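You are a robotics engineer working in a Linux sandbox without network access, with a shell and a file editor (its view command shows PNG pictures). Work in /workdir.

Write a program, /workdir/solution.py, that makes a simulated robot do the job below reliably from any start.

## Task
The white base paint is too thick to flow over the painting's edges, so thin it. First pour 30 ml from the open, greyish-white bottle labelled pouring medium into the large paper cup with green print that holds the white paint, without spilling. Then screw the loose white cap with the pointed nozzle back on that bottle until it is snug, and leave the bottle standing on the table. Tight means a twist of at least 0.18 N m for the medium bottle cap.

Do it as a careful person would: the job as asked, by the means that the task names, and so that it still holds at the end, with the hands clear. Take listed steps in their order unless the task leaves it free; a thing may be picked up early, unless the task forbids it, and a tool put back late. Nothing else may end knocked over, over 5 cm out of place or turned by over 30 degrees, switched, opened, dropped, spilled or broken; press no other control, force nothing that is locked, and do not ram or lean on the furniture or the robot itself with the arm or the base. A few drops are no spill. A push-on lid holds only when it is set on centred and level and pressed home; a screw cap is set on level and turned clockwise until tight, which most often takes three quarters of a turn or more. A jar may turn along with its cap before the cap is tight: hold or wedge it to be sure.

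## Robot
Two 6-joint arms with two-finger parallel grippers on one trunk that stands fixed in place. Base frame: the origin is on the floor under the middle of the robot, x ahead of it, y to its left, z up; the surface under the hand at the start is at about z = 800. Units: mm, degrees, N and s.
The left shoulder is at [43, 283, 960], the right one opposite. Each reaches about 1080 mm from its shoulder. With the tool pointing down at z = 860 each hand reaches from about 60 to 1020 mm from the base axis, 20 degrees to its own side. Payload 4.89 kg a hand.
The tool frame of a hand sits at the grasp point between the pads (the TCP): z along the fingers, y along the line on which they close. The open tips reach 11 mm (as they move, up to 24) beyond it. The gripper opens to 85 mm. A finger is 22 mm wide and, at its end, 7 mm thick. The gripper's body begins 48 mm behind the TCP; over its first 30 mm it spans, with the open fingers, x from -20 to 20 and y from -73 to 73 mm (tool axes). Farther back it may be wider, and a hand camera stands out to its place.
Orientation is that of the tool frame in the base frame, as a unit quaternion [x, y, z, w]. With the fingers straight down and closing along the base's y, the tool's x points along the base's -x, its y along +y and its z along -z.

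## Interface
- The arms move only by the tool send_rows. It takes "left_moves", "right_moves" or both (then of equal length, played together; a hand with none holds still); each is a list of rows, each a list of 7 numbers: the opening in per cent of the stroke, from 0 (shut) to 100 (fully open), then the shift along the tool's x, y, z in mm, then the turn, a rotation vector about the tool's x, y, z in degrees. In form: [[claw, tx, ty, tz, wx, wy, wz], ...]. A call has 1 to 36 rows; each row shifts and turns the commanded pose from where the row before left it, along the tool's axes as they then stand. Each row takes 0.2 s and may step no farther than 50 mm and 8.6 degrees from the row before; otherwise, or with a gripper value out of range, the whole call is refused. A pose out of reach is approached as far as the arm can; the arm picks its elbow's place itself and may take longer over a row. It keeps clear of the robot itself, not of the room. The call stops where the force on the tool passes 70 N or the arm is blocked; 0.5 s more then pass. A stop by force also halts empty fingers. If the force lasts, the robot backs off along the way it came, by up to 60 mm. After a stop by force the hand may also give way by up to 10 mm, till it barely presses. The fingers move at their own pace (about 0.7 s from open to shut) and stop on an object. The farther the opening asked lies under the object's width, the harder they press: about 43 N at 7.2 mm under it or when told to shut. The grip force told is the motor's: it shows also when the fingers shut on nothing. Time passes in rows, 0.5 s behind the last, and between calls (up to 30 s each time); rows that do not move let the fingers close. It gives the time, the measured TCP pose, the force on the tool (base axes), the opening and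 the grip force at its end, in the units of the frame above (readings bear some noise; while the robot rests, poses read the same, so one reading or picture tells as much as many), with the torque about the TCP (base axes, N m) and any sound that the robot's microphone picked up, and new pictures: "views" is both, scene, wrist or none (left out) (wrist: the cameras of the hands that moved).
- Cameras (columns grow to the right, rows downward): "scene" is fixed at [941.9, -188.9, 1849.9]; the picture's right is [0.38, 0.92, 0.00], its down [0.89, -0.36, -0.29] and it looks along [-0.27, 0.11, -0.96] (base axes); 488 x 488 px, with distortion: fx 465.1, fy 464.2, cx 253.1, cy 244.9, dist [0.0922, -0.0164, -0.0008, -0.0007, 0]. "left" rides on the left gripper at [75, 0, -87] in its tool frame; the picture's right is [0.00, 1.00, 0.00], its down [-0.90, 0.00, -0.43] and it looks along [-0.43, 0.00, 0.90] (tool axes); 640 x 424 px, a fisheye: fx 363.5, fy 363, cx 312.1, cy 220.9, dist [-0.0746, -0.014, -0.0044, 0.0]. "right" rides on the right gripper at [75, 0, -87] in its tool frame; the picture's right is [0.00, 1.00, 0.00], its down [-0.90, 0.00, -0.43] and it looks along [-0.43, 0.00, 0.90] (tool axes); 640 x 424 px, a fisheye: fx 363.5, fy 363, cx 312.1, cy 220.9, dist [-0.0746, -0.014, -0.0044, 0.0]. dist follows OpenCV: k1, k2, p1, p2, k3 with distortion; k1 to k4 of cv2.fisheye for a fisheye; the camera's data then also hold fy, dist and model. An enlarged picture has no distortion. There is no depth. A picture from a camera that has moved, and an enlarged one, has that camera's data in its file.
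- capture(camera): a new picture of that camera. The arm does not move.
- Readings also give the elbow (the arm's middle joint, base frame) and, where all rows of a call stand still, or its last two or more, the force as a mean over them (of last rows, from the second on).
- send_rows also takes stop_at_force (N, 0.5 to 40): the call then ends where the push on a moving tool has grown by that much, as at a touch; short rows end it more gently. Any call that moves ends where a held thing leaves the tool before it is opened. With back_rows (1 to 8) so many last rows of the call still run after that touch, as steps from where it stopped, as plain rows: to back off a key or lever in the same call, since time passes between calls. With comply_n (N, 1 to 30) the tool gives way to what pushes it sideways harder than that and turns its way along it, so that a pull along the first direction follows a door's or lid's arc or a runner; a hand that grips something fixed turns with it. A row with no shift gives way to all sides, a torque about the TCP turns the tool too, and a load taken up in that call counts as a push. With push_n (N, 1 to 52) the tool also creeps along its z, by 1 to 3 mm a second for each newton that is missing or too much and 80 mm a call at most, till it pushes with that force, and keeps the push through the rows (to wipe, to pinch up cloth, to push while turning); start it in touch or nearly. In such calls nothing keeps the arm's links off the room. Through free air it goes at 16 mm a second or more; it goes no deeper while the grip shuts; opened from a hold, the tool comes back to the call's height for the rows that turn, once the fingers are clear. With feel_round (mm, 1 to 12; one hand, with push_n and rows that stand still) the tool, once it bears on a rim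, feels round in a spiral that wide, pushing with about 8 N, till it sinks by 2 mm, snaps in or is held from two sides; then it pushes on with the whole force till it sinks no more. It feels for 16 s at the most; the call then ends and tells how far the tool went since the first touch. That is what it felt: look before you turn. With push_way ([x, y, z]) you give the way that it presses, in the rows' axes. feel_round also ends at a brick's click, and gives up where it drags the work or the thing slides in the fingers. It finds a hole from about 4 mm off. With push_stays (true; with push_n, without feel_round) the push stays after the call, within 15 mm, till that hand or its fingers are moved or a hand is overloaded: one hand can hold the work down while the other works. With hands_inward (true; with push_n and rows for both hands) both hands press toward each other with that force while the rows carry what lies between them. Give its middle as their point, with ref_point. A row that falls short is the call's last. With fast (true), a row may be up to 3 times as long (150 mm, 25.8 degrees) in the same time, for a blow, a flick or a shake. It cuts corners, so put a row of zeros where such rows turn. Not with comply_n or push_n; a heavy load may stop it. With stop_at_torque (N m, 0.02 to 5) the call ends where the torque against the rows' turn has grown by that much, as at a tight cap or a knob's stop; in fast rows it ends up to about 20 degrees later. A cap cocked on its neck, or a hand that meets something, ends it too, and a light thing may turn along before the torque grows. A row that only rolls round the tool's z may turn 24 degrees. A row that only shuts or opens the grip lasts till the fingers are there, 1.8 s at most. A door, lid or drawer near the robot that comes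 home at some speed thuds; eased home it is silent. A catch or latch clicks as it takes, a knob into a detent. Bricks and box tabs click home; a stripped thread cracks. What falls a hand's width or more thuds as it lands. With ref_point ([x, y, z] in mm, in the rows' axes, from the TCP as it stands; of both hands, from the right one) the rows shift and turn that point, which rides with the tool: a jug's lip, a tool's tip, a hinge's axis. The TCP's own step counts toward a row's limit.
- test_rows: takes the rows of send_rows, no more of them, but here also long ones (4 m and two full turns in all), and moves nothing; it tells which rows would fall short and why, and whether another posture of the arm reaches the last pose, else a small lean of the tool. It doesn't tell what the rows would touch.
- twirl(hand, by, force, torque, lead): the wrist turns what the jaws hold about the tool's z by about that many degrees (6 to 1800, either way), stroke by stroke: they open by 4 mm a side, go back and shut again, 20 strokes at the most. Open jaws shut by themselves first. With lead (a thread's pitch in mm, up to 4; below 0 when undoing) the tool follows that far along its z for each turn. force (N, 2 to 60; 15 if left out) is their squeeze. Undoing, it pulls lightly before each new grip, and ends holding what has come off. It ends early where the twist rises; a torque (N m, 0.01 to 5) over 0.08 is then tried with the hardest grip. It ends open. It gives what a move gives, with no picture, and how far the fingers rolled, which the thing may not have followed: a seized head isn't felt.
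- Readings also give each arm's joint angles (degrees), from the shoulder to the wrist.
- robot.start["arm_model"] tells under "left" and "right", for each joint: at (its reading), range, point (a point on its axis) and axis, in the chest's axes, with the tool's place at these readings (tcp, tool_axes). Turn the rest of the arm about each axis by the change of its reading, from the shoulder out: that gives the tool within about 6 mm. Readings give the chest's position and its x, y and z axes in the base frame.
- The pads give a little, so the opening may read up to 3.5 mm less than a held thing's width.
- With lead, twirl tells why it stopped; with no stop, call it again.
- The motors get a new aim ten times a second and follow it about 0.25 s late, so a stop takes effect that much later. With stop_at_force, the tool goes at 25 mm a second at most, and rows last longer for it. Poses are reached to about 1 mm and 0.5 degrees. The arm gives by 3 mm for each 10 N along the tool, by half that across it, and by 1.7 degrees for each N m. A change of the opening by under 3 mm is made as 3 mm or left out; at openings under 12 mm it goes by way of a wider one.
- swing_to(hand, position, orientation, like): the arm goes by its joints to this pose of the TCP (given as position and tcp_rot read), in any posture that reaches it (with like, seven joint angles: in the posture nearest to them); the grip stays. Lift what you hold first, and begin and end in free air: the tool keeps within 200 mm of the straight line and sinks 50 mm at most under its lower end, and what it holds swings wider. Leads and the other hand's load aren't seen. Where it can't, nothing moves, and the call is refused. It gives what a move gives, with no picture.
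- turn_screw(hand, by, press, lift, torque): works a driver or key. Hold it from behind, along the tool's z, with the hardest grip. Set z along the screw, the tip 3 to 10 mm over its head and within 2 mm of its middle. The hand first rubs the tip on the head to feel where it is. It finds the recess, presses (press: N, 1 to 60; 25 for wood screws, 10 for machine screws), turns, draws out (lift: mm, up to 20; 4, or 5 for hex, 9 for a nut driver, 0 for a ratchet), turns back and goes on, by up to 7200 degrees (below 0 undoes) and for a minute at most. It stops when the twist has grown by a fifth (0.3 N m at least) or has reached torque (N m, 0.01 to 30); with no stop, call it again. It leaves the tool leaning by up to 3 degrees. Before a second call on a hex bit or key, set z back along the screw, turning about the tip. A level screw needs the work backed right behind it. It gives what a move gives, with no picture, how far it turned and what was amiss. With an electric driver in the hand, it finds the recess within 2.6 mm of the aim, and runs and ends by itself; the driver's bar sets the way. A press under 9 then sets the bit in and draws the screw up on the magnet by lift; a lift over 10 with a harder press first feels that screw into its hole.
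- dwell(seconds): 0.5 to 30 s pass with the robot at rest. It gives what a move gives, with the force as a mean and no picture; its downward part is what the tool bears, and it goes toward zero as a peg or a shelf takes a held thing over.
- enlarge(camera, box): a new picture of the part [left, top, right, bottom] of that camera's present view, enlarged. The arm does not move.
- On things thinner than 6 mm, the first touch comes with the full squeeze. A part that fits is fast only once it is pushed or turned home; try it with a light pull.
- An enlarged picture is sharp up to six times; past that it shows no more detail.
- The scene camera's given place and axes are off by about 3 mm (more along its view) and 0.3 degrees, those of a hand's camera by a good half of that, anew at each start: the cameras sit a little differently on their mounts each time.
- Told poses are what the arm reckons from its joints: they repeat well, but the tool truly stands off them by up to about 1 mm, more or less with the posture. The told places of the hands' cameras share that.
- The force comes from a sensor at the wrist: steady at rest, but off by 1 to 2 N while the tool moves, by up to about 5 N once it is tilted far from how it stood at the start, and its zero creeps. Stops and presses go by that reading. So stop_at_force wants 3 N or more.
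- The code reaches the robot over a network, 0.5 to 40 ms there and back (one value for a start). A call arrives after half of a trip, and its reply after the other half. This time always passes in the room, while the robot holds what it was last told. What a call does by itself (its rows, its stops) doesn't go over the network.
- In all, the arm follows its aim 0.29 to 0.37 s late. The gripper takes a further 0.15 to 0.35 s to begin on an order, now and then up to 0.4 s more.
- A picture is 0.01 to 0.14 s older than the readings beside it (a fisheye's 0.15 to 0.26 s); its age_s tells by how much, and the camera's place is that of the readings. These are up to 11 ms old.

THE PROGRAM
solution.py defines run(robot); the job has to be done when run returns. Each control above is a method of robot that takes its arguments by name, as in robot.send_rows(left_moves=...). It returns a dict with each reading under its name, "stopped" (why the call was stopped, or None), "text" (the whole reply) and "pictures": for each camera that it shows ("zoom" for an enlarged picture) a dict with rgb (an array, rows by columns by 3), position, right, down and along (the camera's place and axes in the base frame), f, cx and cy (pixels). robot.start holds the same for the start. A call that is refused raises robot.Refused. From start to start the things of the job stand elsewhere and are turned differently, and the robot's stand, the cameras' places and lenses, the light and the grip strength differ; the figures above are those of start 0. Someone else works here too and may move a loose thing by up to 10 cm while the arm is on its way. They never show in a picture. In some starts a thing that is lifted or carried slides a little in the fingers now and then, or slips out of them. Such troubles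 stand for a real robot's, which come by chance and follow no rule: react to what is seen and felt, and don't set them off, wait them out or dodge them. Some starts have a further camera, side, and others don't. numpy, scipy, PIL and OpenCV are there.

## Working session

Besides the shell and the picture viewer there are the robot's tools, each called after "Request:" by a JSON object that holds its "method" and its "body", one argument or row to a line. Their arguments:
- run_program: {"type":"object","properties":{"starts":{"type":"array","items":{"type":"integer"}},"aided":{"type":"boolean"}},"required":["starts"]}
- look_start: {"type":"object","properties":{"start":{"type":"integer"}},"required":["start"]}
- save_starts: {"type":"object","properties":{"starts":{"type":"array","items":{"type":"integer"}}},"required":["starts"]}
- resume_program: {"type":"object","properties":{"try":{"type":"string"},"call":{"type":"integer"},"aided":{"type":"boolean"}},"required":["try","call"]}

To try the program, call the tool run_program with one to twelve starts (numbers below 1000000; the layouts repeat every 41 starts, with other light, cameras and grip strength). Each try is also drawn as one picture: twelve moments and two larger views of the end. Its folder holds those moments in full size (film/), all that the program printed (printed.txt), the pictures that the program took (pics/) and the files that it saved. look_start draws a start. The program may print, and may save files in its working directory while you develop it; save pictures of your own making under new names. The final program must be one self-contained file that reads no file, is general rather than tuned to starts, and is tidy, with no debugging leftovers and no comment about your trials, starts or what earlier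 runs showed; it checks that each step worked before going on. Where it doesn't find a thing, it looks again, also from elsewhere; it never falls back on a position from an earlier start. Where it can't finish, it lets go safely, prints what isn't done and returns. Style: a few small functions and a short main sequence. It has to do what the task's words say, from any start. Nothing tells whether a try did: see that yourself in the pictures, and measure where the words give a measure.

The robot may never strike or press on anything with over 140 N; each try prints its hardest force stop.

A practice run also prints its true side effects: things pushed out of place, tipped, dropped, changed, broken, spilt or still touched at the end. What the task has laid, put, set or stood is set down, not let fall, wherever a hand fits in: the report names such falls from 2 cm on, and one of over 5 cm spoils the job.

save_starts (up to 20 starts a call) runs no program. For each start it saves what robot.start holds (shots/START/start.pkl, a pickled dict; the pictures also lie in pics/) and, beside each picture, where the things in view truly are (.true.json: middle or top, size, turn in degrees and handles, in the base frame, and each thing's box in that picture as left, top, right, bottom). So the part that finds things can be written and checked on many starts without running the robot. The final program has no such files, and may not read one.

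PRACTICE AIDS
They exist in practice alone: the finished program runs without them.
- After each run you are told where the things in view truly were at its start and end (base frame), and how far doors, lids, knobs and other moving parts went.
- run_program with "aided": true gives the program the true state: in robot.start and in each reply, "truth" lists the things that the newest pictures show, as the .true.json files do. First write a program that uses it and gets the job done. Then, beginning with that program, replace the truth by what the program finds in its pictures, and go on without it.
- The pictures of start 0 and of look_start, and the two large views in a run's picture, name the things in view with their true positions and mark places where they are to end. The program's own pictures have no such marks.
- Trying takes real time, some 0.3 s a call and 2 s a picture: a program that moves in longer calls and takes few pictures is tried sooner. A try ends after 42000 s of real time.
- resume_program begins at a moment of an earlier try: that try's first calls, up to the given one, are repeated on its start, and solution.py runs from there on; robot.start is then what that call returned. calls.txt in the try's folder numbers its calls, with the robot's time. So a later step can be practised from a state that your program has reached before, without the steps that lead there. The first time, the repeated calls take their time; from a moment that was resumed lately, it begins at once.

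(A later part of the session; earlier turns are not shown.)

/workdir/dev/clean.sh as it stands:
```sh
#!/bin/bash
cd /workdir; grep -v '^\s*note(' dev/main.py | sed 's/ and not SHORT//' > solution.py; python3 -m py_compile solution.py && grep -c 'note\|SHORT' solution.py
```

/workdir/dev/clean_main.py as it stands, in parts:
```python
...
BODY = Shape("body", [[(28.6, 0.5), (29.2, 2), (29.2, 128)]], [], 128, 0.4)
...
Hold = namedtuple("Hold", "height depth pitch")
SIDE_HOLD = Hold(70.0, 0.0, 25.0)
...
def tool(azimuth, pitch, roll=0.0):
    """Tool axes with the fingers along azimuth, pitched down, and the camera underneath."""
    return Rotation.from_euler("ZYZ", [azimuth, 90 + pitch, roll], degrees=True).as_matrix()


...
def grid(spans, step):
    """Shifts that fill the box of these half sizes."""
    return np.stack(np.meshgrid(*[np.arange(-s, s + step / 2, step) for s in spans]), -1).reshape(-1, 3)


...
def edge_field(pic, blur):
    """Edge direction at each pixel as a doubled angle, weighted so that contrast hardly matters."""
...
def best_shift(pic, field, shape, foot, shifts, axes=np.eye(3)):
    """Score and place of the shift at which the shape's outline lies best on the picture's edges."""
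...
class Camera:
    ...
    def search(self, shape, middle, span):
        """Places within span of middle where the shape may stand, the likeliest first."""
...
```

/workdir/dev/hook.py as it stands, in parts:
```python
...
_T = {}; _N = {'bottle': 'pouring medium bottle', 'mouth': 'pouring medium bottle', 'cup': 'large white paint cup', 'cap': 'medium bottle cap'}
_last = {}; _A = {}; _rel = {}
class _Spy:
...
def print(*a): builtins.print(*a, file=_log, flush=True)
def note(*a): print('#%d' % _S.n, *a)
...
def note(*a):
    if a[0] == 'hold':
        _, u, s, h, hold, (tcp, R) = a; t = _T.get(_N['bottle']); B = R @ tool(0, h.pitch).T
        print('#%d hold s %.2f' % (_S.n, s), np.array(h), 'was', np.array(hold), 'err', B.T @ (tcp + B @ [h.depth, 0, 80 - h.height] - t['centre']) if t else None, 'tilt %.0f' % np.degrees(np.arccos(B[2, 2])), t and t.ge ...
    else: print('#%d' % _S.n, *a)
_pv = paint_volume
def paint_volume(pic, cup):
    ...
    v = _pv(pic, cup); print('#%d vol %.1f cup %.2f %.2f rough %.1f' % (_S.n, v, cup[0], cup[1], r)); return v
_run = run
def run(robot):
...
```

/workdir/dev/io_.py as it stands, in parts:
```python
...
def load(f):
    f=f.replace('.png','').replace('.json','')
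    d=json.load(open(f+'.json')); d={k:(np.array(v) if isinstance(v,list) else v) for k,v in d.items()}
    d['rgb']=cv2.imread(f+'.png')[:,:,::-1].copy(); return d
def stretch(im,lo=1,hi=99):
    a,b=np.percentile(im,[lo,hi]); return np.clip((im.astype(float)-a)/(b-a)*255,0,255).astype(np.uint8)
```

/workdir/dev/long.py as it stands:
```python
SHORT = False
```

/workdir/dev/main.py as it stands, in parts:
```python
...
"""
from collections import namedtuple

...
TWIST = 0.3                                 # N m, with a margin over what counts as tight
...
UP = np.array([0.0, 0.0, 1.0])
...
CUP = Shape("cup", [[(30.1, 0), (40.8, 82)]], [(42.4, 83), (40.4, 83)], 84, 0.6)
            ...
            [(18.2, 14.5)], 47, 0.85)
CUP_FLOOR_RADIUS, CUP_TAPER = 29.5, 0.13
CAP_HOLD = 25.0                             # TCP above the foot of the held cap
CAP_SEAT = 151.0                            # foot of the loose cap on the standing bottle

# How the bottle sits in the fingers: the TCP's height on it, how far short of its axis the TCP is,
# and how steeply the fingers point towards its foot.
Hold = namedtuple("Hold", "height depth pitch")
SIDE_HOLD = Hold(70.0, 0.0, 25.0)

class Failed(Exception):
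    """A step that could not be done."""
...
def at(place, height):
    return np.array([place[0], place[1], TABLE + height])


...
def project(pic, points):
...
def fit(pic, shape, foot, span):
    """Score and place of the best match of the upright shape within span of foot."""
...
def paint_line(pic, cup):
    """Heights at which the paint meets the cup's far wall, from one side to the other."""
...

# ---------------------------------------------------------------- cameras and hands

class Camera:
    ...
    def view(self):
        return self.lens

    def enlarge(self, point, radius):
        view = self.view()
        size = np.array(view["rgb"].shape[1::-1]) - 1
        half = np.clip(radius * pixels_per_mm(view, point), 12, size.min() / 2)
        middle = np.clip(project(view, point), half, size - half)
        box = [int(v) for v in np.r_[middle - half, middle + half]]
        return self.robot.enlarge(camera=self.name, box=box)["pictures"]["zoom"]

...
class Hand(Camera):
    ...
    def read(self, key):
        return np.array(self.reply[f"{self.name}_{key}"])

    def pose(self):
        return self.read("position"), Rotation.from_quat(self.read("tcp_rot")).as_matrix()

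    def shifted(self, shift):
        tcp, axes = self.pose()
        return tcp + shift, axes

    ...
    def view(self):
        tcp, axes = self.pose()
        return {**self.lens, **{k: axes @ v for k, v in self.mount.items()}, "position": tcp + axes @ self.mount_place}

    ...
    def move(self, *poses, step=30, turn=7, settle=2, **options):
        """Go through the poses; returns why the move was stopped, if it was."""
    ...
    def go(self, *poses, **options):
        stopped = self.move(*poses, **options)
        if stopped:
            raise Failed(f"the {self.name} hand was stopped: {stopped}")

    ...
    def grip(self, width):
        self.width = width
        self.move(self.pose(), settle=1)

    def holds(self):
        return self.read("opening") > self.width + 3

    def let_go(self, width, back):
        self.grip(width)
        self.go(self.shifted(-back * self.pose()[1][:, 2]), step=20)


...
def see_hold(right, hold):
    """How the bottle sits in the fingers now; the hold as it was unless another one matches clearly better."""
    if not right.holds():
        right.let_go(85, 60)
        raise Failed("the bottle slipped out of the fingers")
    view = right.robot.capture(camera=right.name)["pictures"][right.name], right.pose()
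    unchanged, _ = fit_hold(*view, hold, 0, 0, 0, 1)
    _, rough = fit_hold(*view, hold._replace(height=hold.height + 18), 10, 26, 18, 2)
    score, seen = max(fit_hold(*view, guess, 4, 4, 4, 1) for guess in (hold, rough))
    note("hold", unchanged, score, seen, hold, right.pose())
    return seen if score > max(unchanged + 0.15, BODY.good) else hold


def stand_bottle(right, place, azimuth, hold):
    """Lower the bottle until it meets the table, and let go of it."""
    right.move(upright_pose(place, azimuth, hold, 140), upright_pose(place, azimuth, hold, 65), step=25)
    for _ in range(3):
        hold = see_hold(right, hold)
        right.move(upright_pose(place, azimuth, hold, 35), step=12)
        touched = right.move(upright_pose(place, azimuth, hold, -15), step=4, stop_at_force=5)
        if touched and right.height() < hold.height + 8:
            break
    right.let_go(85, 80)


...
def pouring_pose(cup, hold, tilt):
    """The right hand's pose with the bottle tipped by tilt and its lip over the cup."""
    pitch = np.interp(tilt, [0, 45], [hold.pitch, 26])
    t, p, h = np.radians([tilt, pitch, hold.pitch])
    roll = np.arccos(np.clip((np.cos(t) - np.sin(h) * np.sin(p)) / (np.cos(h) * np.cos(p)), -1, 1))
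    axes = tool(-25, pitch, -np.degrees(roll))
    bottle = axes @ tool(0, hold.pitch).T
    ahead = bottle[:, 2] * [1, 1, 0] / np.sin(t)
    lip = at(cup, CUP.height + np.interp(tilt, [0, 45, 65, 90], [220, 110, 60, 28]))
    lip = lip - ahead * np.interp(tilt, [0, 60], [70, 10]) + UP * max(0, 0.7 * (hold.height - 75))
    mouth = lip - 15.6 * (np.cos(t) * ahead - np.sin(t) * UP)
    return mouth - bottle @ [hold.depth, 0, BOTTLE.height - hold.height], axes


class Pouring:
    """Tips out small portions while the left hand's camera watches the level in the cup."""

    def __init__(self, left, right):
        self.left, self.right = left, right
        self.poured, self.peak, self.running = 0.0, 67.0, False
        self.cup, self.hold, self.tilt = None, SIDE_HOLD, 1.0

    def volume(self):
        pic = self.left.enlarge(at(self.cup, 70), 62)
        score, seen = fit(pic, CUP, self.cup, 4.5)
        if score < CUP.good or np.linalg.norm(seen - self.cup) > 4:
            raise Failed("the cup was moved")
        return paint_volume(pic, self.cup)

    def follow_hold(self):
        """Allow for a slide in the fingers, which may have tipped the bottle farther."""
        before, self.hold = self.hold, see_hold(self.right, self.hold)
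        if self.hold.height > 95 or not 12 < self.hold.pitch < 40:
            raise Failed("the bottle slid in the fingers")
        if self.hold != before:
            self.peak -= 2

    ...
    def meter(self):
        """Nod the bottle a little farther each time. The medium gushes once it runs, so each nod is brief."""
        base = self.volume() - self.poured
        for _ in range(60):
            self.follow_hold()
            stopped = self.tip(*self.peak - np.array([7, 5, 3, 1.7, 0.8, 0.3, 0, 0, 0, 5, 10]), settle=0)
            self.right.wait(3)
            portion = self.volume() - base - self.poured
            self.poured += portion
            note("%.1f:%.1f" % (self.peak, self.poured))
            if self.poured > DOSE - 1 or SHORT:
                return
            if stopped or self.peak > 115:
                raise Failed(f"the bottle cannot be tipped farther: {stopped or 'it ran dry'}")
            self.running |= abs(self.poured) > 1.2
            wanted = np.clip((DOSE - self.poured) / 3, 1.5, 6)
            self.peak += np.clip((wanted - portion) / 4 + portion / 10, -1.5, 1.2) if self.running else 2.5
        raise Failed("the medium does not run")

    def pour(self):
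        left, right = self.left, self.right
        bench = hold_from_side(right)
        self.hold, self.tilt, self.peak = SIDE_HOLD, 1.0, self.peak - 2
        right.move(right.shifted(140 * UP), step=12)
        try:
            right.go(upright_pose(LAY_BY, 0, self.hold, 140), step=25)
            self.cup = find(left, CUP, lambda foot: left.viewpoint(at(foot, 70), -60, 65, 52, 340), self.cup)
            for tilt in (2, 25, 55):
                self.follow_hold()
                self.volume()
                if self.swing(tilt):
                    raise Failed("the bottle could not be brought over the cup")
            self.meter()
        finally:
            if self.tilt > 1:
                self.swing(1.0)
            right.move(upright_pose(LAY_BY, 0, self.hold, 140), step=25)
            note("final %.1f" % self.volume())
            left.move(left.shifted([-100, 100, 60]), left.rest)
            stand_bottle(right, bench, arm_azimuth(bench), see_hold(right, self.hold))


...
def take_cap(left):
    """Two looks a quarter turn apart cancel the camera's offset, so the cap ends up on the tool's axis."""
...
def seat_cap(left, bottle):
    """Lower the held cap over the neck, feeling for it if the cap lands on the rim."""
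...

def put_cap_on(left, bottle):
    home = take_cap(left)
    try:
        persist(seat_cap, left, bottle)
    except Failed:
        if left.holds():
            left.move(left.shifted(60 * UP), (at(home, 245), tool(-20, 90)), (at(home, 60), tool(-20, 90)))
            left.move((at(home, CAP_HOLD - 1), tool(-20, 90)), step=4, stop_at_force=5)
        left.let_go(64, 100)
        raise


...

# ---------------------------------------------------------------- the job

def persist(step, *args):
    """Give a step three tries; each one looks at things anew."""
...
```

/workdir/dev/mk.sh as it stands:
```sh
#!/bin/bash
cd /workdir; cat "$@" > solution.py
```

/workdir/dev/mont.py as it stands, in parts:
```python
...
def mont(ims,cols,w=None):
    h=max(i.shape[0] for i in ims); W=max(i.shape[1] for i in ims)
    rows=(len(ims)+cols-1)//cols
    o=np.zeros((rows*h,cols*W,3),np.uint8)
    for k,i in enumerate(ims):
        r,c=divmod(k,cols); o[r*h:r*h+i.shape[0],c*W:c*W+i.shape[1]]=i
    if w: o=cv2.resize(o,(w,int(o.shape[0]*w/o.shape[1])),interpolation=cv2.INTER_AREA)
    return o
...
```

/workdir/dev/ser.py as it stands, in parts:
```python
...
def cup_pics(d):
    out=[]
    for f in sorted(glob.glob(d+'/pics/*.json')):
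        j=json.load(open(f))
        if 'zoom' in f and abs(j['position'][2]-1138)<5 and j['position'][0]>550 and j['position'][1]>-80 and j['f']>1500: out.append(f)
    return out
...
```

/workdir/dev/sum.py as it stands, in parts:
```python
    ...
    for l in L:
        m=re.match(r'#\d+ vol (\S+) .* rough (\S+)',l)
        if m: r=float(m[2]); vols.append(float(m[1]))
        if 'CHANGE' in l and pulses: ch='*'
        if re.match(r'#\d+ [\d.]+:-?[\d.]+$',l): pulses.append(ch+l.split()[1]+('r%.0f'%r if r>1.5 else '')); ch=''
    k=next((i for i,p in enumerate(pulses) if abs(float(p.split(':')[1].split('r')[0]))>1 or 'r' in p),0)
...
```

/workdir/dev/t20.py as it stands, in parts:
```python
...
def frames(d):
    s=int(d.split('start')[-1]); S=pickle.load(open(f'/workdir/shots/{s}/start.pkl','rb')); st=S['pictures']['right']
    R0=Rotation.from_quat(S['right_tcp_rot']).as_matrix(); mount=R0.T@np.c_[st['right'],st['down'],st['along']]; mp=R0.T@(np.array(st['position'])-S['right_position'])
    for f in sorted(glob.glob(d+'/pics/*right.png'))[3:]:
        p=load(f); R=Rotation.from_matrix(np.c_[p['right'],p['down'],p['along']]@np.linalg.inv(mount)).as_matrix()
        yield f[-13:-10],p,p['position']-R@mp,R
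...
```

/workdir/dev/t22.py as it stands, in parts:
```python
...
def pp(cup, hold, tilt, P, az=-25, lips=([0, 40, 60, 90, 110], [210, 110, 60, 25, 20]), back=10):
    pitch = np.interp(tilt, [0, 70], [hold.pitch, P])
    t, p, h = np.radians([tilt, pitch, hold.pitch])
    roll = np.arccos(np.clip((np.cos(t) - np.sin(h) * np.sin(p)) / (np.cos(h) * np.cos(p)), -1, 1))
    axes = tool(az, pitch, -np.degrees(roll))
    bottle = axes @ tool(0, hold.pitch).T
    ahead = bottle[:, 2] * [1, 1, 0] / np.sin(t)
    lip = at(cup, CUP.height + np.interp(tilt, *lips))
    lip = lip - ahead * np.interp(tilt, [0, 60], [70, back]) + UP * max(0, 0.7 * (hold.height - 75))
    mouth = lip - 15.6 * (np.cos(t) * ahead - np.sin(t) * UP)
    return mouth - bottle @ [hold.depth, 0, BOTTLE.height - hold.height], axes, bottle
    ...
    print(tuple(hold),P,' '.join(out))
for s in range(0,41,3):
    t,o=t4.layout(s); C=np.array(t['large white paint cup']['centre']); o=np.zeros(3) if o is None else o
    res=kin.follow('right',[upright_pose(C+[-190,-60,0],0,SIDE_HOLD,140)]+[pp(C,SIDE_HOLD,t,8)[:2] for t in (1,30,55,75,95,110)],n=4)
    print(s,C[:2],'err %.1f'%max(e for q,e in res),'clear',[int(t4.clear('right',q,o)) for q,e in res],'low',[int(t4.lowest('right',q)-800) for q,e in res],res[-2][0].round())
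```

```bash
cd /workdir; cat > dev/t23.py <<'E'
import sys,glob,re,time; sys.path.insert(0,'/workdir/dev')
from main import *; from io_ import *; from ser import cup_pics; from mont import mont
from scipy.ndimage import gaussian_filter1d as g, median_filter as mf
def spots(pic, cup, level):
    away = (cup - pic["position"]) * [1, 1, 0]; away /= np.linalg.norm(away)
    along, across = np.mgrid[-8:21:0.4, -22:22:0.4][..., None]
    uv = project(pic, at(cup, level) + along * away + across * np.cross(UP, away))
    rgb = np.log(cv2.remap(pic["rgb"], uv.astype(np.float32), None, cv2.INTER_LINEAR) + 5.0)
    tint = rgb[..., 0] - 2*rgb[..., 2]
    tint = cv2.GaussianBlur(tint, (0, 0), 1) - cv2.GaussianBlur(tint, (0, 0), 4)
    return tint / np.linalg.norm(tint)
def rise(a,b,cup,level):
    rs=np.arange(-1,7,.05); A=spots(a,cup,level); m=[(A*spots(b,cup,level+r)).sum() for r in rs]
    return rs[np.argmax(m)],max(m)
def vol(z): return np.pi*((29.5+.13*z)**3-29.5**3)/390
def runs(pats):
  for d in sorted(sum([glob.glob('/workdir/runs/'+p+'*') for p in pats],[])):
    try:
        L=open(d+'/log.txt').read(); m=re.findall(r"vol \S+ cup (\S+) (\S+)",L)[-1]; C=np.array([float(m[0]),float(m[1]),800])
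    except Exception: C=np.array([843,-93,800.]); C=fit(load(cup_pics(d)[0]),CUP,C,8)[1]
    yield d,C,[load(f) for f in cup_pics(d)]
if __name__=='__main__':
  ims=[]
  for d,C,P in runs(sys.argv[1:]):
    Z=[np.median(l+l[::-1])/2 for l in (paint_line(p,C) for p in P)]; V=vol(np.array(Z)); V-=np.median(V[2:6])
    k=next(i for i in range(4,len(V)) if abs(V[i])>1.2); out=[]
    for i in list(range(k-1,len(P)))[-17:]:
        r,m=rise(P[i-1],P[i],C,Z[i-1]); out.append('%.1f(%+.1f|%+.1f m%.2f)'%(V[i],V[i]-V[i-1],vol(Z[i-1]+r)-vol(Z[i-1]),m))
    print(d[14:],' '.join(out))
    ims.append(cv2.resize(stretch(spots(P[-2],C,Z[-2])),None,fx=3,fy=3))
  cv2.imwrite('/workdir/v/b.png',mont([np.dstack([i]*3) for i in ims],4))
E
python3 dev/t23.py 019 020 021
```

```text
019_start10 -0.2(+0.1|-0.4 m0.29) -2.9(-2.7|-1.3 m0.21) 1.5(+4.3|+3.1 m0.06) 12.0(+10.6|+11.0 m0.96) 12.3(+0.3|+0.4 m0.97) 12.3(+0.0|+0.0 m0.98) 12.0(-0.3|-0.2 m0.97) 12.0(+0.0|-0.2 m0.98) 12.1(+0.1|+0.2 m0.98) 12.1(+0.0|+0.0 m0.97) 13.4(+1.3|+1.4 m0.97) 18.2(+4.8|+5.2 m0.97) 22.7(+4.5|+4.6 m0.97) 38.7(+16.0|+17.0 m0.95) 38.8(+0.1|+0.0 m0.96)
019_start12 0.2(+0.3|-0.6 m0.23) 6.4(+6.1|+1.6 m0.08) 13.3(+7.0|+7.4 m0.95) 23.5(+10.1|+10.3 m0.94) 27.8(+4.3|+4.3 m0.95) 29.6(+1.9|+0.2 m0.96) 29.6(+0.0|+0.0 m0.96)
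019_start2 0.1(+0.1|+0.6 m0.63) -2.8(-2.9|+0.2 m0.59) -2.8(+0.0|+1.0 m0.60) 0.8(+3.6|-1.0 m0.52) 9.2(+8.3|+4.1 m0.12) 17.9(+8.8|+9.4 m0.97) 20.9(+2.9|+0.0 m0.99) 23.7(+2.8|+5.5 m0.98) 25.9(+2.2|+2.2 m0.99) 28.2(+2.2|+0.0 m0.99) 29.9(+1.7|+4.3 m0.98) 29.4(-0.5|-0.6 m0.98)
020_start16 -3.3(+0.1|+2.9 m0.17) 9.6(+12.9|+6.2 m0.97) 9.6(+0.0|+0.0 m0.98) 9.6(+0.0|+0.0 m0.98) 9.8(+0.2|+0.2 m0.98) 9.6(-0.2|-0.2 m0.99) 9.8(+0.2|+0.2 m0.98) 9.7(-0.1|-0.2 m0.99) 9.8(+0.1|+0.2 m0.98) 10.0(+0.2|-0.2 m0.99) 13.0(+3.0|+0.2 m0.98) 19.2(+6.2|+9.8 m0.97) 23.9(+4.7|+4.2 m0.98) 26.3(+2.4|+3.0 m0.98) 27.6(+1.3|+0.2 m0.99) 28.4(+0.8|-0.2 m0.99) 30.4(+1.9|+3.7 m0.98)
021_start10 -0.0(+0.2|-2.1 m0.24) 2.2(+2.2|-0.4 m0.07) 6.8(+4.6|+4.7 m0.97) 14.0(+7.2|+7.7 m0.97) 14.8(+0.8|-0.4 m0.97) 16.9(+2.1|+0.4 m0.97) 20.3(+3.4|+6.6 m0.97) 23.6(+3.3|+3.0 m0.97) 27.3(+3.6|+4.3 m0.97) 28.8(+1.5|-0.2 m0.97) 31.1(+2.3|+4.1 m0.97) 31.3(+0.1|+0.2 m0.97)
021_start16 0.8(+0.4|+0.6 m0.57) 7.3(+6.5|-1.7 m0.06) 15.5(+8.2|+8.3 m0.97) 20.6(+5.1|+5.6 m0.98) 23.7(+3.1|+2.8 m0.98) 25.6(+1.9|+2.0 m0.98) 28.3(+2.7|+0.2 m0.99) 30.2(+1.8|+4.3 m0.98) 30.0(-0.2|-0.2 m0.98)
021_start17 -0.1(-0.2|+3.3 m0.42) -3.4(-3.3|+0.8 m0.38) -3.3(+0.1|+0.6 m0.51) -3.2(+0.1|-0.2 m0.11) 5.7(+8.9|+4.4 m0.96) 7.8(+2.1|-0.2 m0.97) 7.8(+0.0|+0.0 m0.98) 7.9(+0.1|+0.0 m0.99) 9.8(+2.0|+4.3 m0.98) 13.6(+3.8|+3.9 m0.98) 20.4(+6.8|+7.0 m0.98) 23.4(+3.0|+3.2 m0.98) 25.6(+2.2|+0.0 m0.99) 27.2(+1.6|+3.9 m0.98) 28.7(+1.4|+0.0 m0.99) 31.8(+3.2|+4.9 m0.98) 31.7(-0.1|-0.2 m0.98)
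021_start18 0.0(+0.1|-0.6 m0.31) -3.3(-3.3|+4.1 m0.23) -3.2(+0.1|+1.9 m0.12) 6.1(+9.3|+7.4 m0.96) 11.3(+5.2|+5.5 m0.97) 11.2(-0.1|+6.6 m0.93) 11.4(+0.2|+8.4 m0.96) 34.3(+22.8|+2.6 m0.89) 34.2(-0.1|-0.4 m0.98)
```

View /workdir/v/b.png

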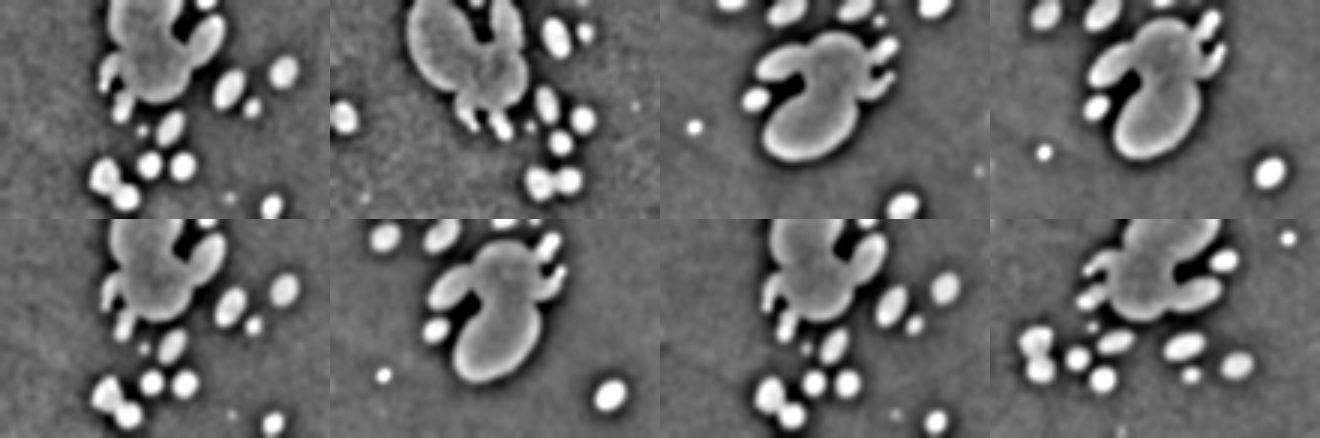

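```bash
cd /workdir; for d in runs/019* runs/021*; do grep 'fit cup' $d/log.txt | grep 'cam z 11' | python3 -c "
import sys,re,numpy as np
a=np.array([[float(re.search(r' s (\S+)',l)[1]),*map(float,re.search(r'err \[(.*?)\]',l)[1].split())] for l in sys.stdin])
print('$d'[5:],'first',a[0],'second',a[1],'min',a[2:].min(0),'max',a[2:].max(0))"; done
cd dev; sed -i 's/^for hold in.*/for hold in (Hold(70,0,25),Hold(64,0,25),Hold(85,0,35),Hold(95,0,39),Hold(90,0,13)):/; s/^  for P,lips,back in.*/  for P,lips,back in ((26,([0, 45, 65, 90], [220, 110, 60, 28]),10),(26,([0, 45, 65, 90], [220, 110, 60, 28]),0),(28,([0, 45, 65, 90], [220, 115, 65, 30]),0)):/; s/np.interp(tilt, \[0, 70\]/np.interp(tilt, [0, 45]/; s/range(0,41,3)/range(0,41,20)/; s/SIDE_HOLD,t,8)/SIDE_HOLD,t,26)/' t22.py; python3 t22.py
```

```text
019_start10 first [0.81 1.5  0.  ] second [ 0.88  1.1  -2.1 ] min [ 0.85 -1.2  -2.2 ] max [ 0.96  1.   -0.7 ]
019_start12 first [0.92 0.5  0.9 ] second [1.  0.2 1. ] min [0.98 0.1  0.9 ] max [1.23 0.2  1.  ]
019_start2 first [ 1.15 -2.    1.6 ] second [ 1.15 -1.9   1.7 ] min [ 1.12 -2.2   1.6 ] max [ 1.19 -2.    2.4 ]
021_start10 first [ 0.83  1.1  -2.1 ] second [ 0.86  1.2  -2.3 ] min [ 0.84 -0.5  -2.4 ] max [ 0.94  1.1  -0.9 ]
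021_start16 first [ 0.83 -1.6  -1.4 ] second [ 0.84 -1.9  -1.4 ] min [ 0.82 -3.4  -1.4 ] max [ 1.05 -1.8   0.1 ]
021_start17 first [ 0.85  2.1  -3.  ] second [ 0.87  1.3  -3.  ] min [ 0.87  0.3  -2.8 ] max [ 0.99  2.2  -1.3 ]
021_start18 first [ 0.98  3.7  -3.1 ] second [ 1.05  3.3  -3.1 ] min [ 1.04  2.6  -3.2 ] max [ 1.24  3.5  -2.5 ]
(70, 0, 25) 26 108/59/141 65/51/100 46/57/ 79 36/51/ 71 23/40/ 66 25/26/ 64 35/23/ 76 41/18/ 80 47/16/ 89 57/20/104
(70, 0, 25) 26 108/59/141 63/48/100 43/52/ 79 32/46/ 71 19/34/ 66 16/22/ 64 26/21/ 76 34/17/ 80 41/16/ 89 51/20/104
(70, 0, 25) 28 108/59/141 65/49/102 45/54/ 83 38/49/ 76 25/38/ 71 20/27/ 69 28/24/ 80 35/19/ 85 43/18/ 93 53/22/106
(64, 0, 25) 26 102/59/141 60/51/100 44/57/ 79 34/51/ 71 25/40/ 66 29/26/ 64 39/23/ 75 45/18/ 79 51/16/ 89 61/20/104
(64, 0, 25) 26 102/59/141 59/48/100 41/52/ 79 31/46/ 71 19/34/ 66 21/22/ 64 31/21/ 75 38/17/ 79 45/16/ 89 56/20/104
(64, 0, 25) 28 102/59/141 61/49/102 44/54/ 83 37/49/ 76 25/38/ 71 23/27/ 69 33/24/ 80 40/19/ 84 48/18/ 93 58/22/106
(85, 0, 35) 26 128/66/148 83/54/107 58/61/ 86 39/56/ 78 26/45/ 73 13/33/ 71 18/30/ 83 28/25/ 87 37/23/ 96 51/27/111
(85, 0, 35) 26 128/66/148 82/51/107 55/56/ 86 37/51/ 78 24/40/ 73 11/29/ 71 13/27/ 83 21/24/ 87 31/23/ 96 46/27/111
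(85, 0, 35) 28 128/66/148 84/52/109 58/58/ 90 45/54/ 83 31/44/ 78 17/33/ 76 18/31/ 87 24/26/ 92 34/25/ 99 49/29/113
(95, 0, 39) 26 145/73/155 98/57/114 69/65/ 93 48/61/ 85 34/51/ 80 20/39/ 78 17/37/ 90 23/31/ 95 35/30/103 52/34/118
(95, 0, 39) 26 145/73/155 98/54/114 68/60/ 93 48/56/ 85 33/46/ 80 20/35/ 78 16/34/ 90 20/30/ 95 31/30/103 47/34/118
(95, 0, 39) 28 145/73/155 100/56/116 71/62/ 97 55/59/ 90 40/50/ 85 26/40/ 83 23/38/ 94 25/33/100 35/32/106 50/36/120
(90, 0, 13) 26 129/69/152 93/55/110 63/63/ 90 48/58/ 81 35/48/ 76 22/36/ 74 25/33/ 87 29/28/ 94 36/26/ 97 44/30/109
(90, 0, 13) 26 129/69/152 92/52/110 61/58/ 90 45/53/ 81 31/43/ 76 18/32/ 74 18/31/ 87 21/27/ 94 27/26/ 97 37/30/109
(90, 0, 13) 28 131/70/152 94/54/113 65/60/ 94 49/57/ 86 35/47/ 81 23/36/ 79 21/34/ 91 22/30/ 98 28/28/102 39/32/113
0 [863.   6.] err 0.0 clear [245, 156, 141, 131, 119, 109, 107] low [174, 175, 125, 95, 95, 108, 126] [ 24.  57.   0.  69. 180. 133. -83.]
20 [865. -39.] err 0.0 clear [217, 129, 112, 103, 93, 86, 91] low [173, 173, 123, 93, 93, 106, 125] [ 21.  55.   0.  74. 184. 130. -85.]
40 [936. -24.] err 0.0 clear [177, 91, 74, 64, 53, 47, 52] low [173, 172, 122, 92, 93, 106, 124] [ 20.  64.   0.  55. 175. 129. -86.]
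```

```bash
cd /workdir; grep -h CHANGE runs/021*/log.txt | cut -c1-125; grep -h 'hold s' runs/021_start17/log.txt | sed -n '14,24p' | cut -c1-125
```

```text
#26 hold s 1.04 [89.5  7.  45. ] was [90.5  3.  47. ] err [3.3 0.  1.1] tilt 2 0 u 0.69 CHANGE
#28 hold s 1.21 [89.5  3.  48. ] was [89.5  7.  45. ] err [-0.   0.7  2. ] tilt 3 2 u 0.94 CHANGE
#70 hold s 0.80 [71.  0. 27.] was [70.  0. 25.] err [0.6 0.7 0.7] tilt 55 55 u 0.59 CHANGE
#122 hold s 0.91 [70. -1. 27.] was [71.  0. 27.] err [-0.4 -0.5  1.3] tilt 80 81 u 0.76 CHANGE
#156 hold s 0.86 [75. -0. 28.] was [70. -1. 27.] err [2.3 0.  0.7] tilt 1 1 u 0.51 CHANGE
#26 hold s 1.11 [90.5  5.  47. ] was [90.5  3.  47. ] err [1.6 0.5 2.1] tilt 0 0 u 0.76 CHANGE
#60 hold s 0.78 [69.  2. 26.] was [70.  0. 25.] err [ 1.  -0.2  1.1] tilt 1 1 u 0.44 CHANGE
#90 hold s 0.81 [68.  2. 25.] was [69.  2. 26.] err [0.8 0.2 1.8] tilt 63 63 u 0.64 CHANGE
#150 hold s 0.78 [68.  5. 22.] was [68.  2. 25.] err [ 4.1 -0.1  2. ] tilt 3 0 u 0.57 CHANGE
#152 hold s 0.93 [69.  2. 26.] was [68.  5. 22.] err [0.6 0.4 1.4] tilt 4 3 u 0.67 CHANGE
#60 hold s 0.85 [72.  1. 23.] was [70.  0. 25.] err [-0.2  0.7 -1.9] tilt 2 0 u 0.70 CHANGE
#63 hold s 0.82 [71. -0. 25.] was [72.  1. 23.] err [-1.4  0.5 -1.1] tilt 3 3 u 0.66 CHANGE
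#106 hold s 0.94 [70. -2. 24.] was [71. -0. 25.] err [-2.7  0.9  0.7] tilt 71 71 u 0.71 CHANGE
#126 hold s 0.79 [71. -1. 27.] was [70. -2. 24.] err [-2.2  0.7 -0. ] tilt 77 77 u 0.62 CHANGE
#130 hold s 0.91 [70. -2. 24.] was [71. -1. 27.] err [-3.2  1.   0.9] tilt 77 77 u 0.72 CHANGE
#174 hold s 0.82 [70.  1. 21.] was [70. -2. 24.] err [0.4 0.6 1. ] tilt 3 1 u 0.57 CHANGE
#176 hold s 0.80 [72.  1. 25.] was [70.  1. 21.] err [-0.2  1.2 -2.1] tilt 4 4 u 0.63 CHANGE
#60 hold s 0.95 [69.  2. 26.] was [70.  0. 25.] err [2.4 0.3 1.3] tilt 1 0 u 0.68 CHANGE
#82 hold s 0.78 [69.  1. 25.] was [69.  2. 26.] err [ 1.1 -0.7  0.5] tilt 58 58 u 0.56 CHANGE
#110 hold s 0.94 [69. -0. 25.] was [69.  1. 25.] err [-0.1 -1.5  0.7] tilt 74 74 u 0.73 CHANGE
#142 hold s 0.81 [70.  2. 25.] was [69. -0. 25.] err [ 1.9 -0.6 -0.4] tilt 84 84 u 0.65 CHANGE
#150 hold s 0.95 [68.  1. 24.] was [70.  2. 25.] err [ 1.7 -0.1  2.5] tilt 1 0 u 0.60 CHANGE
#152 hold s 0.91 [69.  1. 26.] was [68.  1. 24.] err [ 1.5 -0.3  0.9] tilt 2 1 u 0.66 CHANGE
#102 hold s 0.81 [71. -1. 27.] was [71. -0. 25.] err [-2.1  0.5 -0.2] tilt 68 68 u 0.70 
#106 hold s 0.94 [70. -2. 24.] was [71. -0. 25.] err [-2.7  0.9  0.7] tilt 71 71 u 0.71 CHANGE
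#110 hold s 0.89 [70. -2. 25.] was [70. -2. 24.] err [-2.7 -0.2  0.4] tilt 71 71 u 0.88 
#114 hold s 0.94 [70. -2. 25.] was [70. -2. 24.] err [-3.4  0.8  1.1] tilt 74 74 u 0.84 
#118 hold s 0.92 [70. -2. 24.] was [70. -2. 24.] err [-2.8  0.7  1.1] tilt 75 75 u 0.89 
#122 hold s 0.91 [70. -2. 24.] was [70. -2. 24.] err [-2.4  0.3  0.4] tilt 76 76 u 0.91 
#126 hold s 0.79 [71. -1. 27.] was [70. -2. 24.] err [-2.2  0.7 -0. ] tilt 77 77 u 0.62 CHANGE
#130 hold s 0.91 [70. -2. 24.] was [71. -1. 27.] err [-3.2  1.   0.9] tilt 77 77 u 0.72 CHANGE
#134 hold s 0.92 [70. -2. 25.] was [70. -2. 24.] err [-3.1  0.   1.1] tilt 74 74 u 0.89 
#138 hold s 0.87 [70. -2. 24.] was [70. -2. 24.] err [-2.9  0.6  0.3] tilt 76 76 u 0.87 
#142 hold s 0.88 [70. -3. 26.] was [70. -2. 24.] err [-4.   0.9  0.9] tilt 77 77 u 0.84 
```

```bash
cd /workdir/dev; cat > t21.py <<'E'
from t20 import *
def fit_hold(pic, pose, hold, depth, height, pitch, step):
    (tcp, tool_axes), field, found = pose, edge_field(pic, max(1.7, 1.2 * step)), []
    for angle in hold.pitch + np.arange(-pitch, pitch + step / 2, step):
        axes = tool_axes @ tool(0, angle).T
        foot = tcp + axes @ [hold.depth, 0, -hold.height]
        score, foot = best_shift(pic, field, BODY, foot, grid([depth, 5, height], step), axes)
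        ahead, _, rise = axes.T @ (foot - tcp)
        found.append((score, Hold(-rise, ahead, angle)))
    return max(found)
for d in sys.argv[1:]:
    hold=SIDE_HOLD; out=[]; t=time.process_time(); F=list(frames(d))[:45]
    for n,p,tcp,R in F:
        v=(p,(tcp,R))
        still=fit_hold(*v,hold,.5,.5,.5,.5)[0]
        far=fit_hold(*v,hold._replace(height=hold.height+18),10,26,18,2)[1]
        s,seen=max(fit_hold(*v,h,4,4,4,1) for h in (hold,far))
        s,seen=fit_hold(*v,seen,1,1,2,.5)
        ch=s>still+.13
        out.append('%d'%(100*(s-still))+('*%s(%.2f %.0f %.0f %.0f)'%(n,s,*seen) if ch else ''))
        if ch: hold=seen
    print(d[8:],'%.2fs'%((time.process_time()-t)/len(F)),' '.join(out))
E
for d in ../runs/019* ../runs/020* ../runs/021*; do python3 t21.py $d & done; wait
```

```text
019_start12 0.65s 42*071(0.94 71 5 24) 7 8 8 12 10 16*101(0.89 71 4 26) 14*106(0.94 72 5 28) 0 0 0 0 0 0 0 5 6 9 10 3 11
021_start16 0.64s 28*071(0.86 68 2 24) 0 -1 0 -9 0 0 0 -3 -3 3 0 0 0 0 -4 -5 -2 0 -2 -2 0 4 0
021_start18 0.63s 13*070(1.02 69 1 24) 3 -1 0 1 1 1 1 0 0 0 1 1 0 1 1 0 -2 0 0 0 1 0 0
019_start2 0.65s 17*071(0.93 72 1 26) 1 0 4 2 1 2 -2 -6 0 -2 -2 2 2 4 4 3 3 2 5 0 0
021_start10 0.65s 1 1 0 3 0 4 0 0 0 2 2 0 0 -1 0 -2 0 -2 -1 0 0 0 -1 2 33*185(0.87 75 -0 27)
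019_start10 0.67s 6 50*138(0.98 73 -4 28) 0 0 0 0 0 0 0 0 0 0 0 0 0 0 52*209(1.06 75 1 32) 0 14*219(1.16 76 2 34) 0 0 0 0 20*241(1.10 75 3 30) 5 24*247(0.95 79 1 30)
021_start17 0.64s 9 13*074(0.94 70 -1 26) 0 0 0 0 3 -7 -7 0 1 1 4 2 4 0 -5 1 1 0 6 6 0 3 3 -6 -6 -1 0 -1
020_start16 0.61s 7 15*076(0.94 69 -1 26) -3 0 -1 -12 -5 -3 0 -2 2 0 2 0 0 0 -9 0 0 -5 0 -8 -13 -8 0 0 -10 0 -5 -7 -7 0 0 0 -11 0 0 0 0 0 -6 0 -11 0 0
```

```bash
cd /workdir/dev; python3 - <<'E'
s=open('main.py').read()
def rep(a,b):
    global s
    assert s.count(a)>=1,a
    s=s.replace(a,b)
def between(a,b,new):
    global s
    i=s.index(a); j=s.index(b,i); s=s[:i]+new+s[j:]
rep('from collections import namedtuple','import re\nfrom collections import namedtuple')
rep('SIDE_HOLD = Hold(70.0, 0.0, 25.0)','SIDE_HOLD = Hold(66.0, 0.0, 25.0)')
rep('CUP_FLOOR_RADIUS, CUP_TAPER = 29.5, 0.13\n','CUP_FLOOR_RADIUS, CUP_TAPER = 29.5, 0.13\nFIRST_SPOTS = 2.5                           # medium that it takes for spots to show on the paint\n')
between('def fit_hold','# ---------------------------------------------------------------- cameras and hands','''def fit_hold(pic, pose, hold, spans, step):
    """Score and hold that match the picture of the held bottle best, within these spans around the given hold."""
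    (tcp, tool_axes), field, found = pose, edge_field(pic, max(1.7, 1.2 * step)), []
    for pitch in hold.pitch + np.arange(-spans.pitch, spans.pitch + step / 2, step):
        axes = tool_axes @ tool(0, pitch).T
        foot = tcp + axes @ [hold.depth, 0, -hold.height]
        score, foot = best_shift(pic, field, BODY, foot, grid([spans.depth, 5, spans.height], step), axes)
        depth, _, rise = axes.T @ (foot - tcp)
        found.append((score, Hold(-rise, depth, pitch)))
    return max(found)


def inside_cup(pic, cup, along, across, height):
    """The picture's log colours at points in the cup, given as fractions of its radius along and across the view."""
    away = (cup - pic["position"]) * [1, 1, 0]
    away /= np.linalg.norm(away)
    along, across, height = (v[..., None] for v in np.broadcast_arrays(along, across, height))
    points = cup + (along * away + across * np.cross(UP, away)) * (CUP_FLOOR_RADIUS + CUP_TAPER * height) + height * UP
    uv = project(pic, points).astype(np.float32)
    return np.log(cv2.remap(pic["rgb"].astype(np.float32), uv, None, cv2.INTER_LINEAR) + 5)


def paint_level(pic, cup):
    """Height at which the paint meets the cup's far wall."""
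    heights, angles = np.arange(30, 76, 0.05), np.radians(np.arange(-55, 56))
    wall = inside_cup(pic, cup, np.cos(angles), np.sin(angles), heights[:, None]).mean(2)
    line = heights[np.gradient(cv2.GaussianBlur(wall, (0, 0), 1.5, sigmaY=5), axis=0).argmin(axis=0)]
    return np.median(line + line[::-1]) / 2


def spots_rise(before, after, cup, level):
    """How far the yellowish spots of medium that float at this level have risen; zero if there are none."""
    def spots(pic, height):
        tint = inside_cup(pic, cup, *np.mgrid[-0.22:0.6:0.012, -0.6:0.6:0.012], height) @ [1.0, 0.0, -2.0]
        tint = cv2.GaussianBlur(tint, (0, 0), 1) - cv2.GaussianBlur(tint, (0, 0), 4)
        return tint / (np.linalg.norm(tint) + 1e-9)

    earlier = spots(before, level)
    match, rise = max(((earlier * spots(after, level + rise)).sum(), rise) for rise in np.arange(-0.5, 7, 0.05))
    return rise if match > 0.8 else None


def cup_volume(level):
    return np.pi * ((CUP_FLOOR_RADIUS + CUP_TAPER * level) ** 3 - CUP_FLOOR_RADIUS ** 3) / (3000 * CUP_TAPER)


''')
rep("have risen; zero if there are none.","have risen; None if there are none.")
between('    unchanged, _ = fit_hold','def stand_bottle','''    unchanged, _ = fit_hold(*view, hold, Hold(0.5, 0.5, 0.5), 0.5)
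    _, seen = fit_hold(*view, hold._replace(height=hold.height + 18), Hold(26, 10, 18), 2)
    _, seen = max(fit_hold(*view, guess, Hold(4, 4, 4), 1) for guess in (hold, seen))
    score, seen = fit_hold(*view, seen, Hold(1, 1, 2), 0.5)
    note("hold", unchanged, score, seen, hold, right.pose())
    return seen if score > max(unchanged + 0.13, BODY.good) else hold


''')
rep('[hold.pitch, 26]','[hold.pitch, 27]')
rep('''[220, 110, 60, 28]))
    lip = lip - ahead * np.interp(tilt, [0, 60], [70, 10])''','''[220, 115, 65, 30]))
    lip = lip - ahead * np.interp(tilt, [0, 60], [70, 0])''')
between('class Pouring','    def follow_hold','''def look_into_cup(left, cup):
    pic = left.enlarge(at(cup, 70), 62)
    score, seen = fit(pic, CUP, cup, 4.5)
    if score < CUP.good or np.linalg.norm(seen - cup) > 4:
        raise Failed("the cup was moved")
    return pic


class Gauge:
    """Tells how much medium is in the cup from the paint's edge or, where that lags, from the floating spots."""

    def __init__(self, left, cup, added):
        self.left, self.cup, self.pic = left, cup, look_into_cup(left, cup)
        self.base = cup_volume(paint_level(self.pic, cup)) - added
        self.by_spots = max(added, FIRST_SPOTS)

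    def added(self):
        before, self.pic = self.pic, look_into_cup(self.left, self.cup)
        level = paint_level(self.pic, self.cup)
        by_edge = cup_volume(level) - self.base
        rise = spots_rise(before, self.pic, self.cup, level)
        note("gauge", self, by_edge, rise)
        if rise is None:
            self.by_spots = max(self.by_spots, by_edge)
            return by_edge
        self.by_spots += cup_volume(level) - cup_volume(level - rise)
        return by_edge if by_edge > self.by_spots - 2 else self.by_spots + 2


class Pouring:
    """Tips out small portions while the left hand's camera watches the cup."""

    def __init__(self, left, right):
        self.left, self.right = left, right
        self.poured, self.peak, self.running = 0.0, 67.0, False
        self.cup, self.hold, self.tilt = None, SIDE_HOLD, 1.0

''')
rep("        base = self.volume() - self.poured\n","        gauge = Gauge(self.left, self.cup, self.poured)\n")
rep("self.volume() - base - self.poured","gauge.added() - self.poured")
rep("                self.volume()\n","                look_into_cup(left, self.cup)\n")
rep('''            note("final %.1f" % self.volume())\n''','''            note("final", left, self.cup)\n''')
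between('def put_cap_on','# ---------------------------------------------------------------- the job','''def screw_cap(left, bottle):
    """A cap that binds within half a turn is cocked, not tight: it is taken off again."""
    seat_cap(left, bottle)
    left.grip(46)
    left.go((at(left.pose()[0], CAP_SEAT + CAP_HOLD), left.pose()[1]))
    left.reply = left.robot.twirl(hand=left.name, by=900, force=20, torque=TWIST, lead=CAP_LEAD)
    rolled = float(re.search(r"rolled: (\\S+)", left.reply["text"])[1])
    note("[twirl", rolled, left.height() - CAP_HOLD)
    if "rose to the torque" not in str(left.reply["stopped"]) or rolled < 160:
        left.reply = left.robot.twirl(hand=left.name, by=-900, force=30, lead=-CAP_LEAD)
        left.grip(28)
        raise Failed("the cap did not screw down")


def put_cap_on(left, bottle):
    home = take_cap(left)
    try:
        persist(screw_cap, left, bottle)
    except Failed:
        if left.holds():
            left.move(left.shifted(60 * UP), (at(home, 245), tool(-20, 90)), (at(home, 60), tool(-20, 90)))
            left.move((at(home, CAP_HOLD - 1), tool(-20, 90)), step=4, stop_at_force=5)
        raise
    finally:
        left.let_go(64, 100)


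def cap_bottle(left, right):
    bottle = persist(hold_from_side, right)
    try:
        persist(put_cap_on, left, bottle)
    finally:
        right.let_go(85, 80)


''')
rep('''CAP_SEAT = 151.0                            # foot of the loose cap on the standing bottle
''','''CAP_SEAT = 151.0                            # foot of the loose cap on the standing bottle
CAP_LEAD = 3.5                              # pitch of its thread
''')
open('main.py','w').write(s)
h=open('hook.py').read()
i=h.index('_pv = paint_volume'); j=h.index('_run = run')
h=h[:i]+h[j:]
h=h.replace("    else: print('#%d' % _S.n, *a)","""    elif a[0] == 'gauge':
        _G[:] = [a[1]]; print('#%d vol %.1f cup %.2f %.2f spots %.1f' % (_S.n, a[2], *a[1].cup[:2], -9 if a[3] is None else a[1].by_spots + 4.05 * a[3]))
    elif a[0] == 'final':
        if _G: print('#%d final %.1f' % (_S.n, cup_volume(paint_level(a[1].enlarge(at(a[2], 70), 62), a[2])) - _G[0].base))
    else: print('#%d' % _S.n, *a)""").replace("_last = {};","_G = []; _last = {};").replace("s > u + .15","s > u + .13")
open('hook.py','w').write(h)
t=open('sum.py').read()
t=t.replace(r'''vol (\S+) .* rough (\S+)''',r'''vol (\S+) .* spots (\S+)''').replace('''('r%.0f'%r if r>1.5 else '')''','''('r(e%.0f)'%vols[-1] if abs(float(l.split(':')[1])-vols[-1])>.2 else 'r(s%.0f)'%r if full and r>-9 else '')''').replace('''\'| net %.1f\'%(vols[-1]-vols[0]) if vols else \'\'''',"'|'").replace('(touch|seat|','(final|touch|seat|')
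open('sum.py','w').write(t)
E
grep -n "rolled" ../runs/021_start10/log.txt | cut -c1-300
cat > t24.py <<'E'
import sys; sys.path.insert(0,'/workdir/dev')
import main; from main import *; from io_ import *; from ser import cup_pics; import glob,re,time
main.note=lambda *a:None
for d in sorted(sum([glob.glob('/workdir/runs/'+p+'*') for p in sys.argv[1:]],[])):
    try:
        L=open(d+'/log.txt').read(); m=re.findall(r"vol \S+ cup (\S+) (\S+)",L)[-1]; C=np.array([float(m[0]),float(m[1]),800])
    except Exception: C=np.array([843,-93,800.]); C=fit(load(cup_pics(d)[0]),CUP,C,8)[1]
    P=[load(f) for f in cup_pics(d)][4:]; it=iter(P); main.look_into_cup=lambda l,c: next(it)
    G=Gauge(None,C,0); out=[]; t=time.process_time()
    for p in P[1:]:
        a=G.added(); e=cup_volume(paint_level(p,C))-G.base; out.append('%.1f'%a+('[e%.1f]'%e if abs(a-e)>.1 else '')+'(%.0f)'%G.by_spots)
    print(d[14:],'%.2fs'%((time.process_time()-t)/len(P)),' '.join(out[-13:]))
E
python3 t24.py 019 020 021
```

```text
134:#200 ['stopped', 'text', 't', 'chest position', 'chest axes', 'fingers rolled', 'strokes', 'truth', 'pictures'] ['fingers rolled: 250.0', 'strokes: 4', 'stopped: the twist at the wrist rose to the torque asked for'] 148.10000000000002
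019_start10 0.14s 1.7(2) 12.3(13) 12.6(13) 12.6(13) 12.3(13) 12.3(13) 12.4(13) 12.4(13) 13.7(14) 18.5(19) 23.0(24) 39.0(40) 39.1(40)
019_start12 0.13s -0.1(2) 0.1(2) -0.1(2) 0.0(2) 0.0(2) -0.1(2) 0.2(2) 6.3(6) 13.3(13) 23.4(23) 27.7(27) 29.6(27) 29.6(27)
019_start2 0.13s 0.0(2) 0.1(2) -2.8(2) -2.8(2) 0.8(2) 9.1(9) 17.9(18) 20.8(18) 23.7(24) 25.9(26) 28.1(26) 29.9(30) 29.4(29)
020_start16 0.14s 9.9(8) 9.7(8) 9.9(8) 9.8(8) 9.9(8) 10.1(8) 13.1(8) 19.2(18) 24.0(22) 26.4(25) 27.7(25) 28.5(25) 30.5(29)
021_start10 0.13s -0.3(2) -0.1(2) 2.1(2) 6.7(7) 13.9(14) 14.7(14) 16.8(14) 20.2(20) 23.5(23) 27.2(27) 28.7(27) 31.1(31) 31.2(31)
021_start16 0.14s 0.1(2) 0.0(2) 0.1(2) 0.4(2) 0.8(2) 7.3(7) 15.5(15) 20.6(21) 23.7(24) 25.6(26) 28.3(26) 30.2(30) 30.0(30)
021_start17 0.14s 5.7(7) 7.8(6) 7.8(6) 7.9(6) 9.8(11) 13.6(14) 20.4(21) 23.4(24) 25.6(24) 27.2(28) 28.7(28) 31.8(33) 31.7(33)
021_start18 0.13s -0.1(2) 0.0(2) 0.0(2) -0.1(2) 0.0(2) -3.3(2) -3.2(2) 11.9[e6.1](10) 17.3[e11.3](15) 23.6[e11.2](22) 31.5[e11.4](30) 34.3(32) 34.2(32)
```

```bash
cd /workdir; python3 - <<'E'
s=open('dev/main.py').read()
s=s.replace('import re\n','').replace('''    rolled = float(re.search(r"rolled: (\\S+)", left.reply["text"])[1])\n''','').replace('note("[twirl", rolled,','note("[twirl", left.reply["fingers rolled"],').replace('or rolled < 160','or left.reply["fingers rolled"] < 160')
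open('dev/main.py','w').write(s)
E
grep -n 'rolled' dev/main.py; dev/mk.sh dev/main.py dev/long.py dev/hook.py; python3 -m py_compile solution.py
```

```text
564:    note("[twirl", left.reply["fingers rolled"], left.height() - CAP_HOLD)
565:    if "rose to the torque" not in str(left.reply["stopped"]) or left.reply["fingers rolled"] < 160:
```

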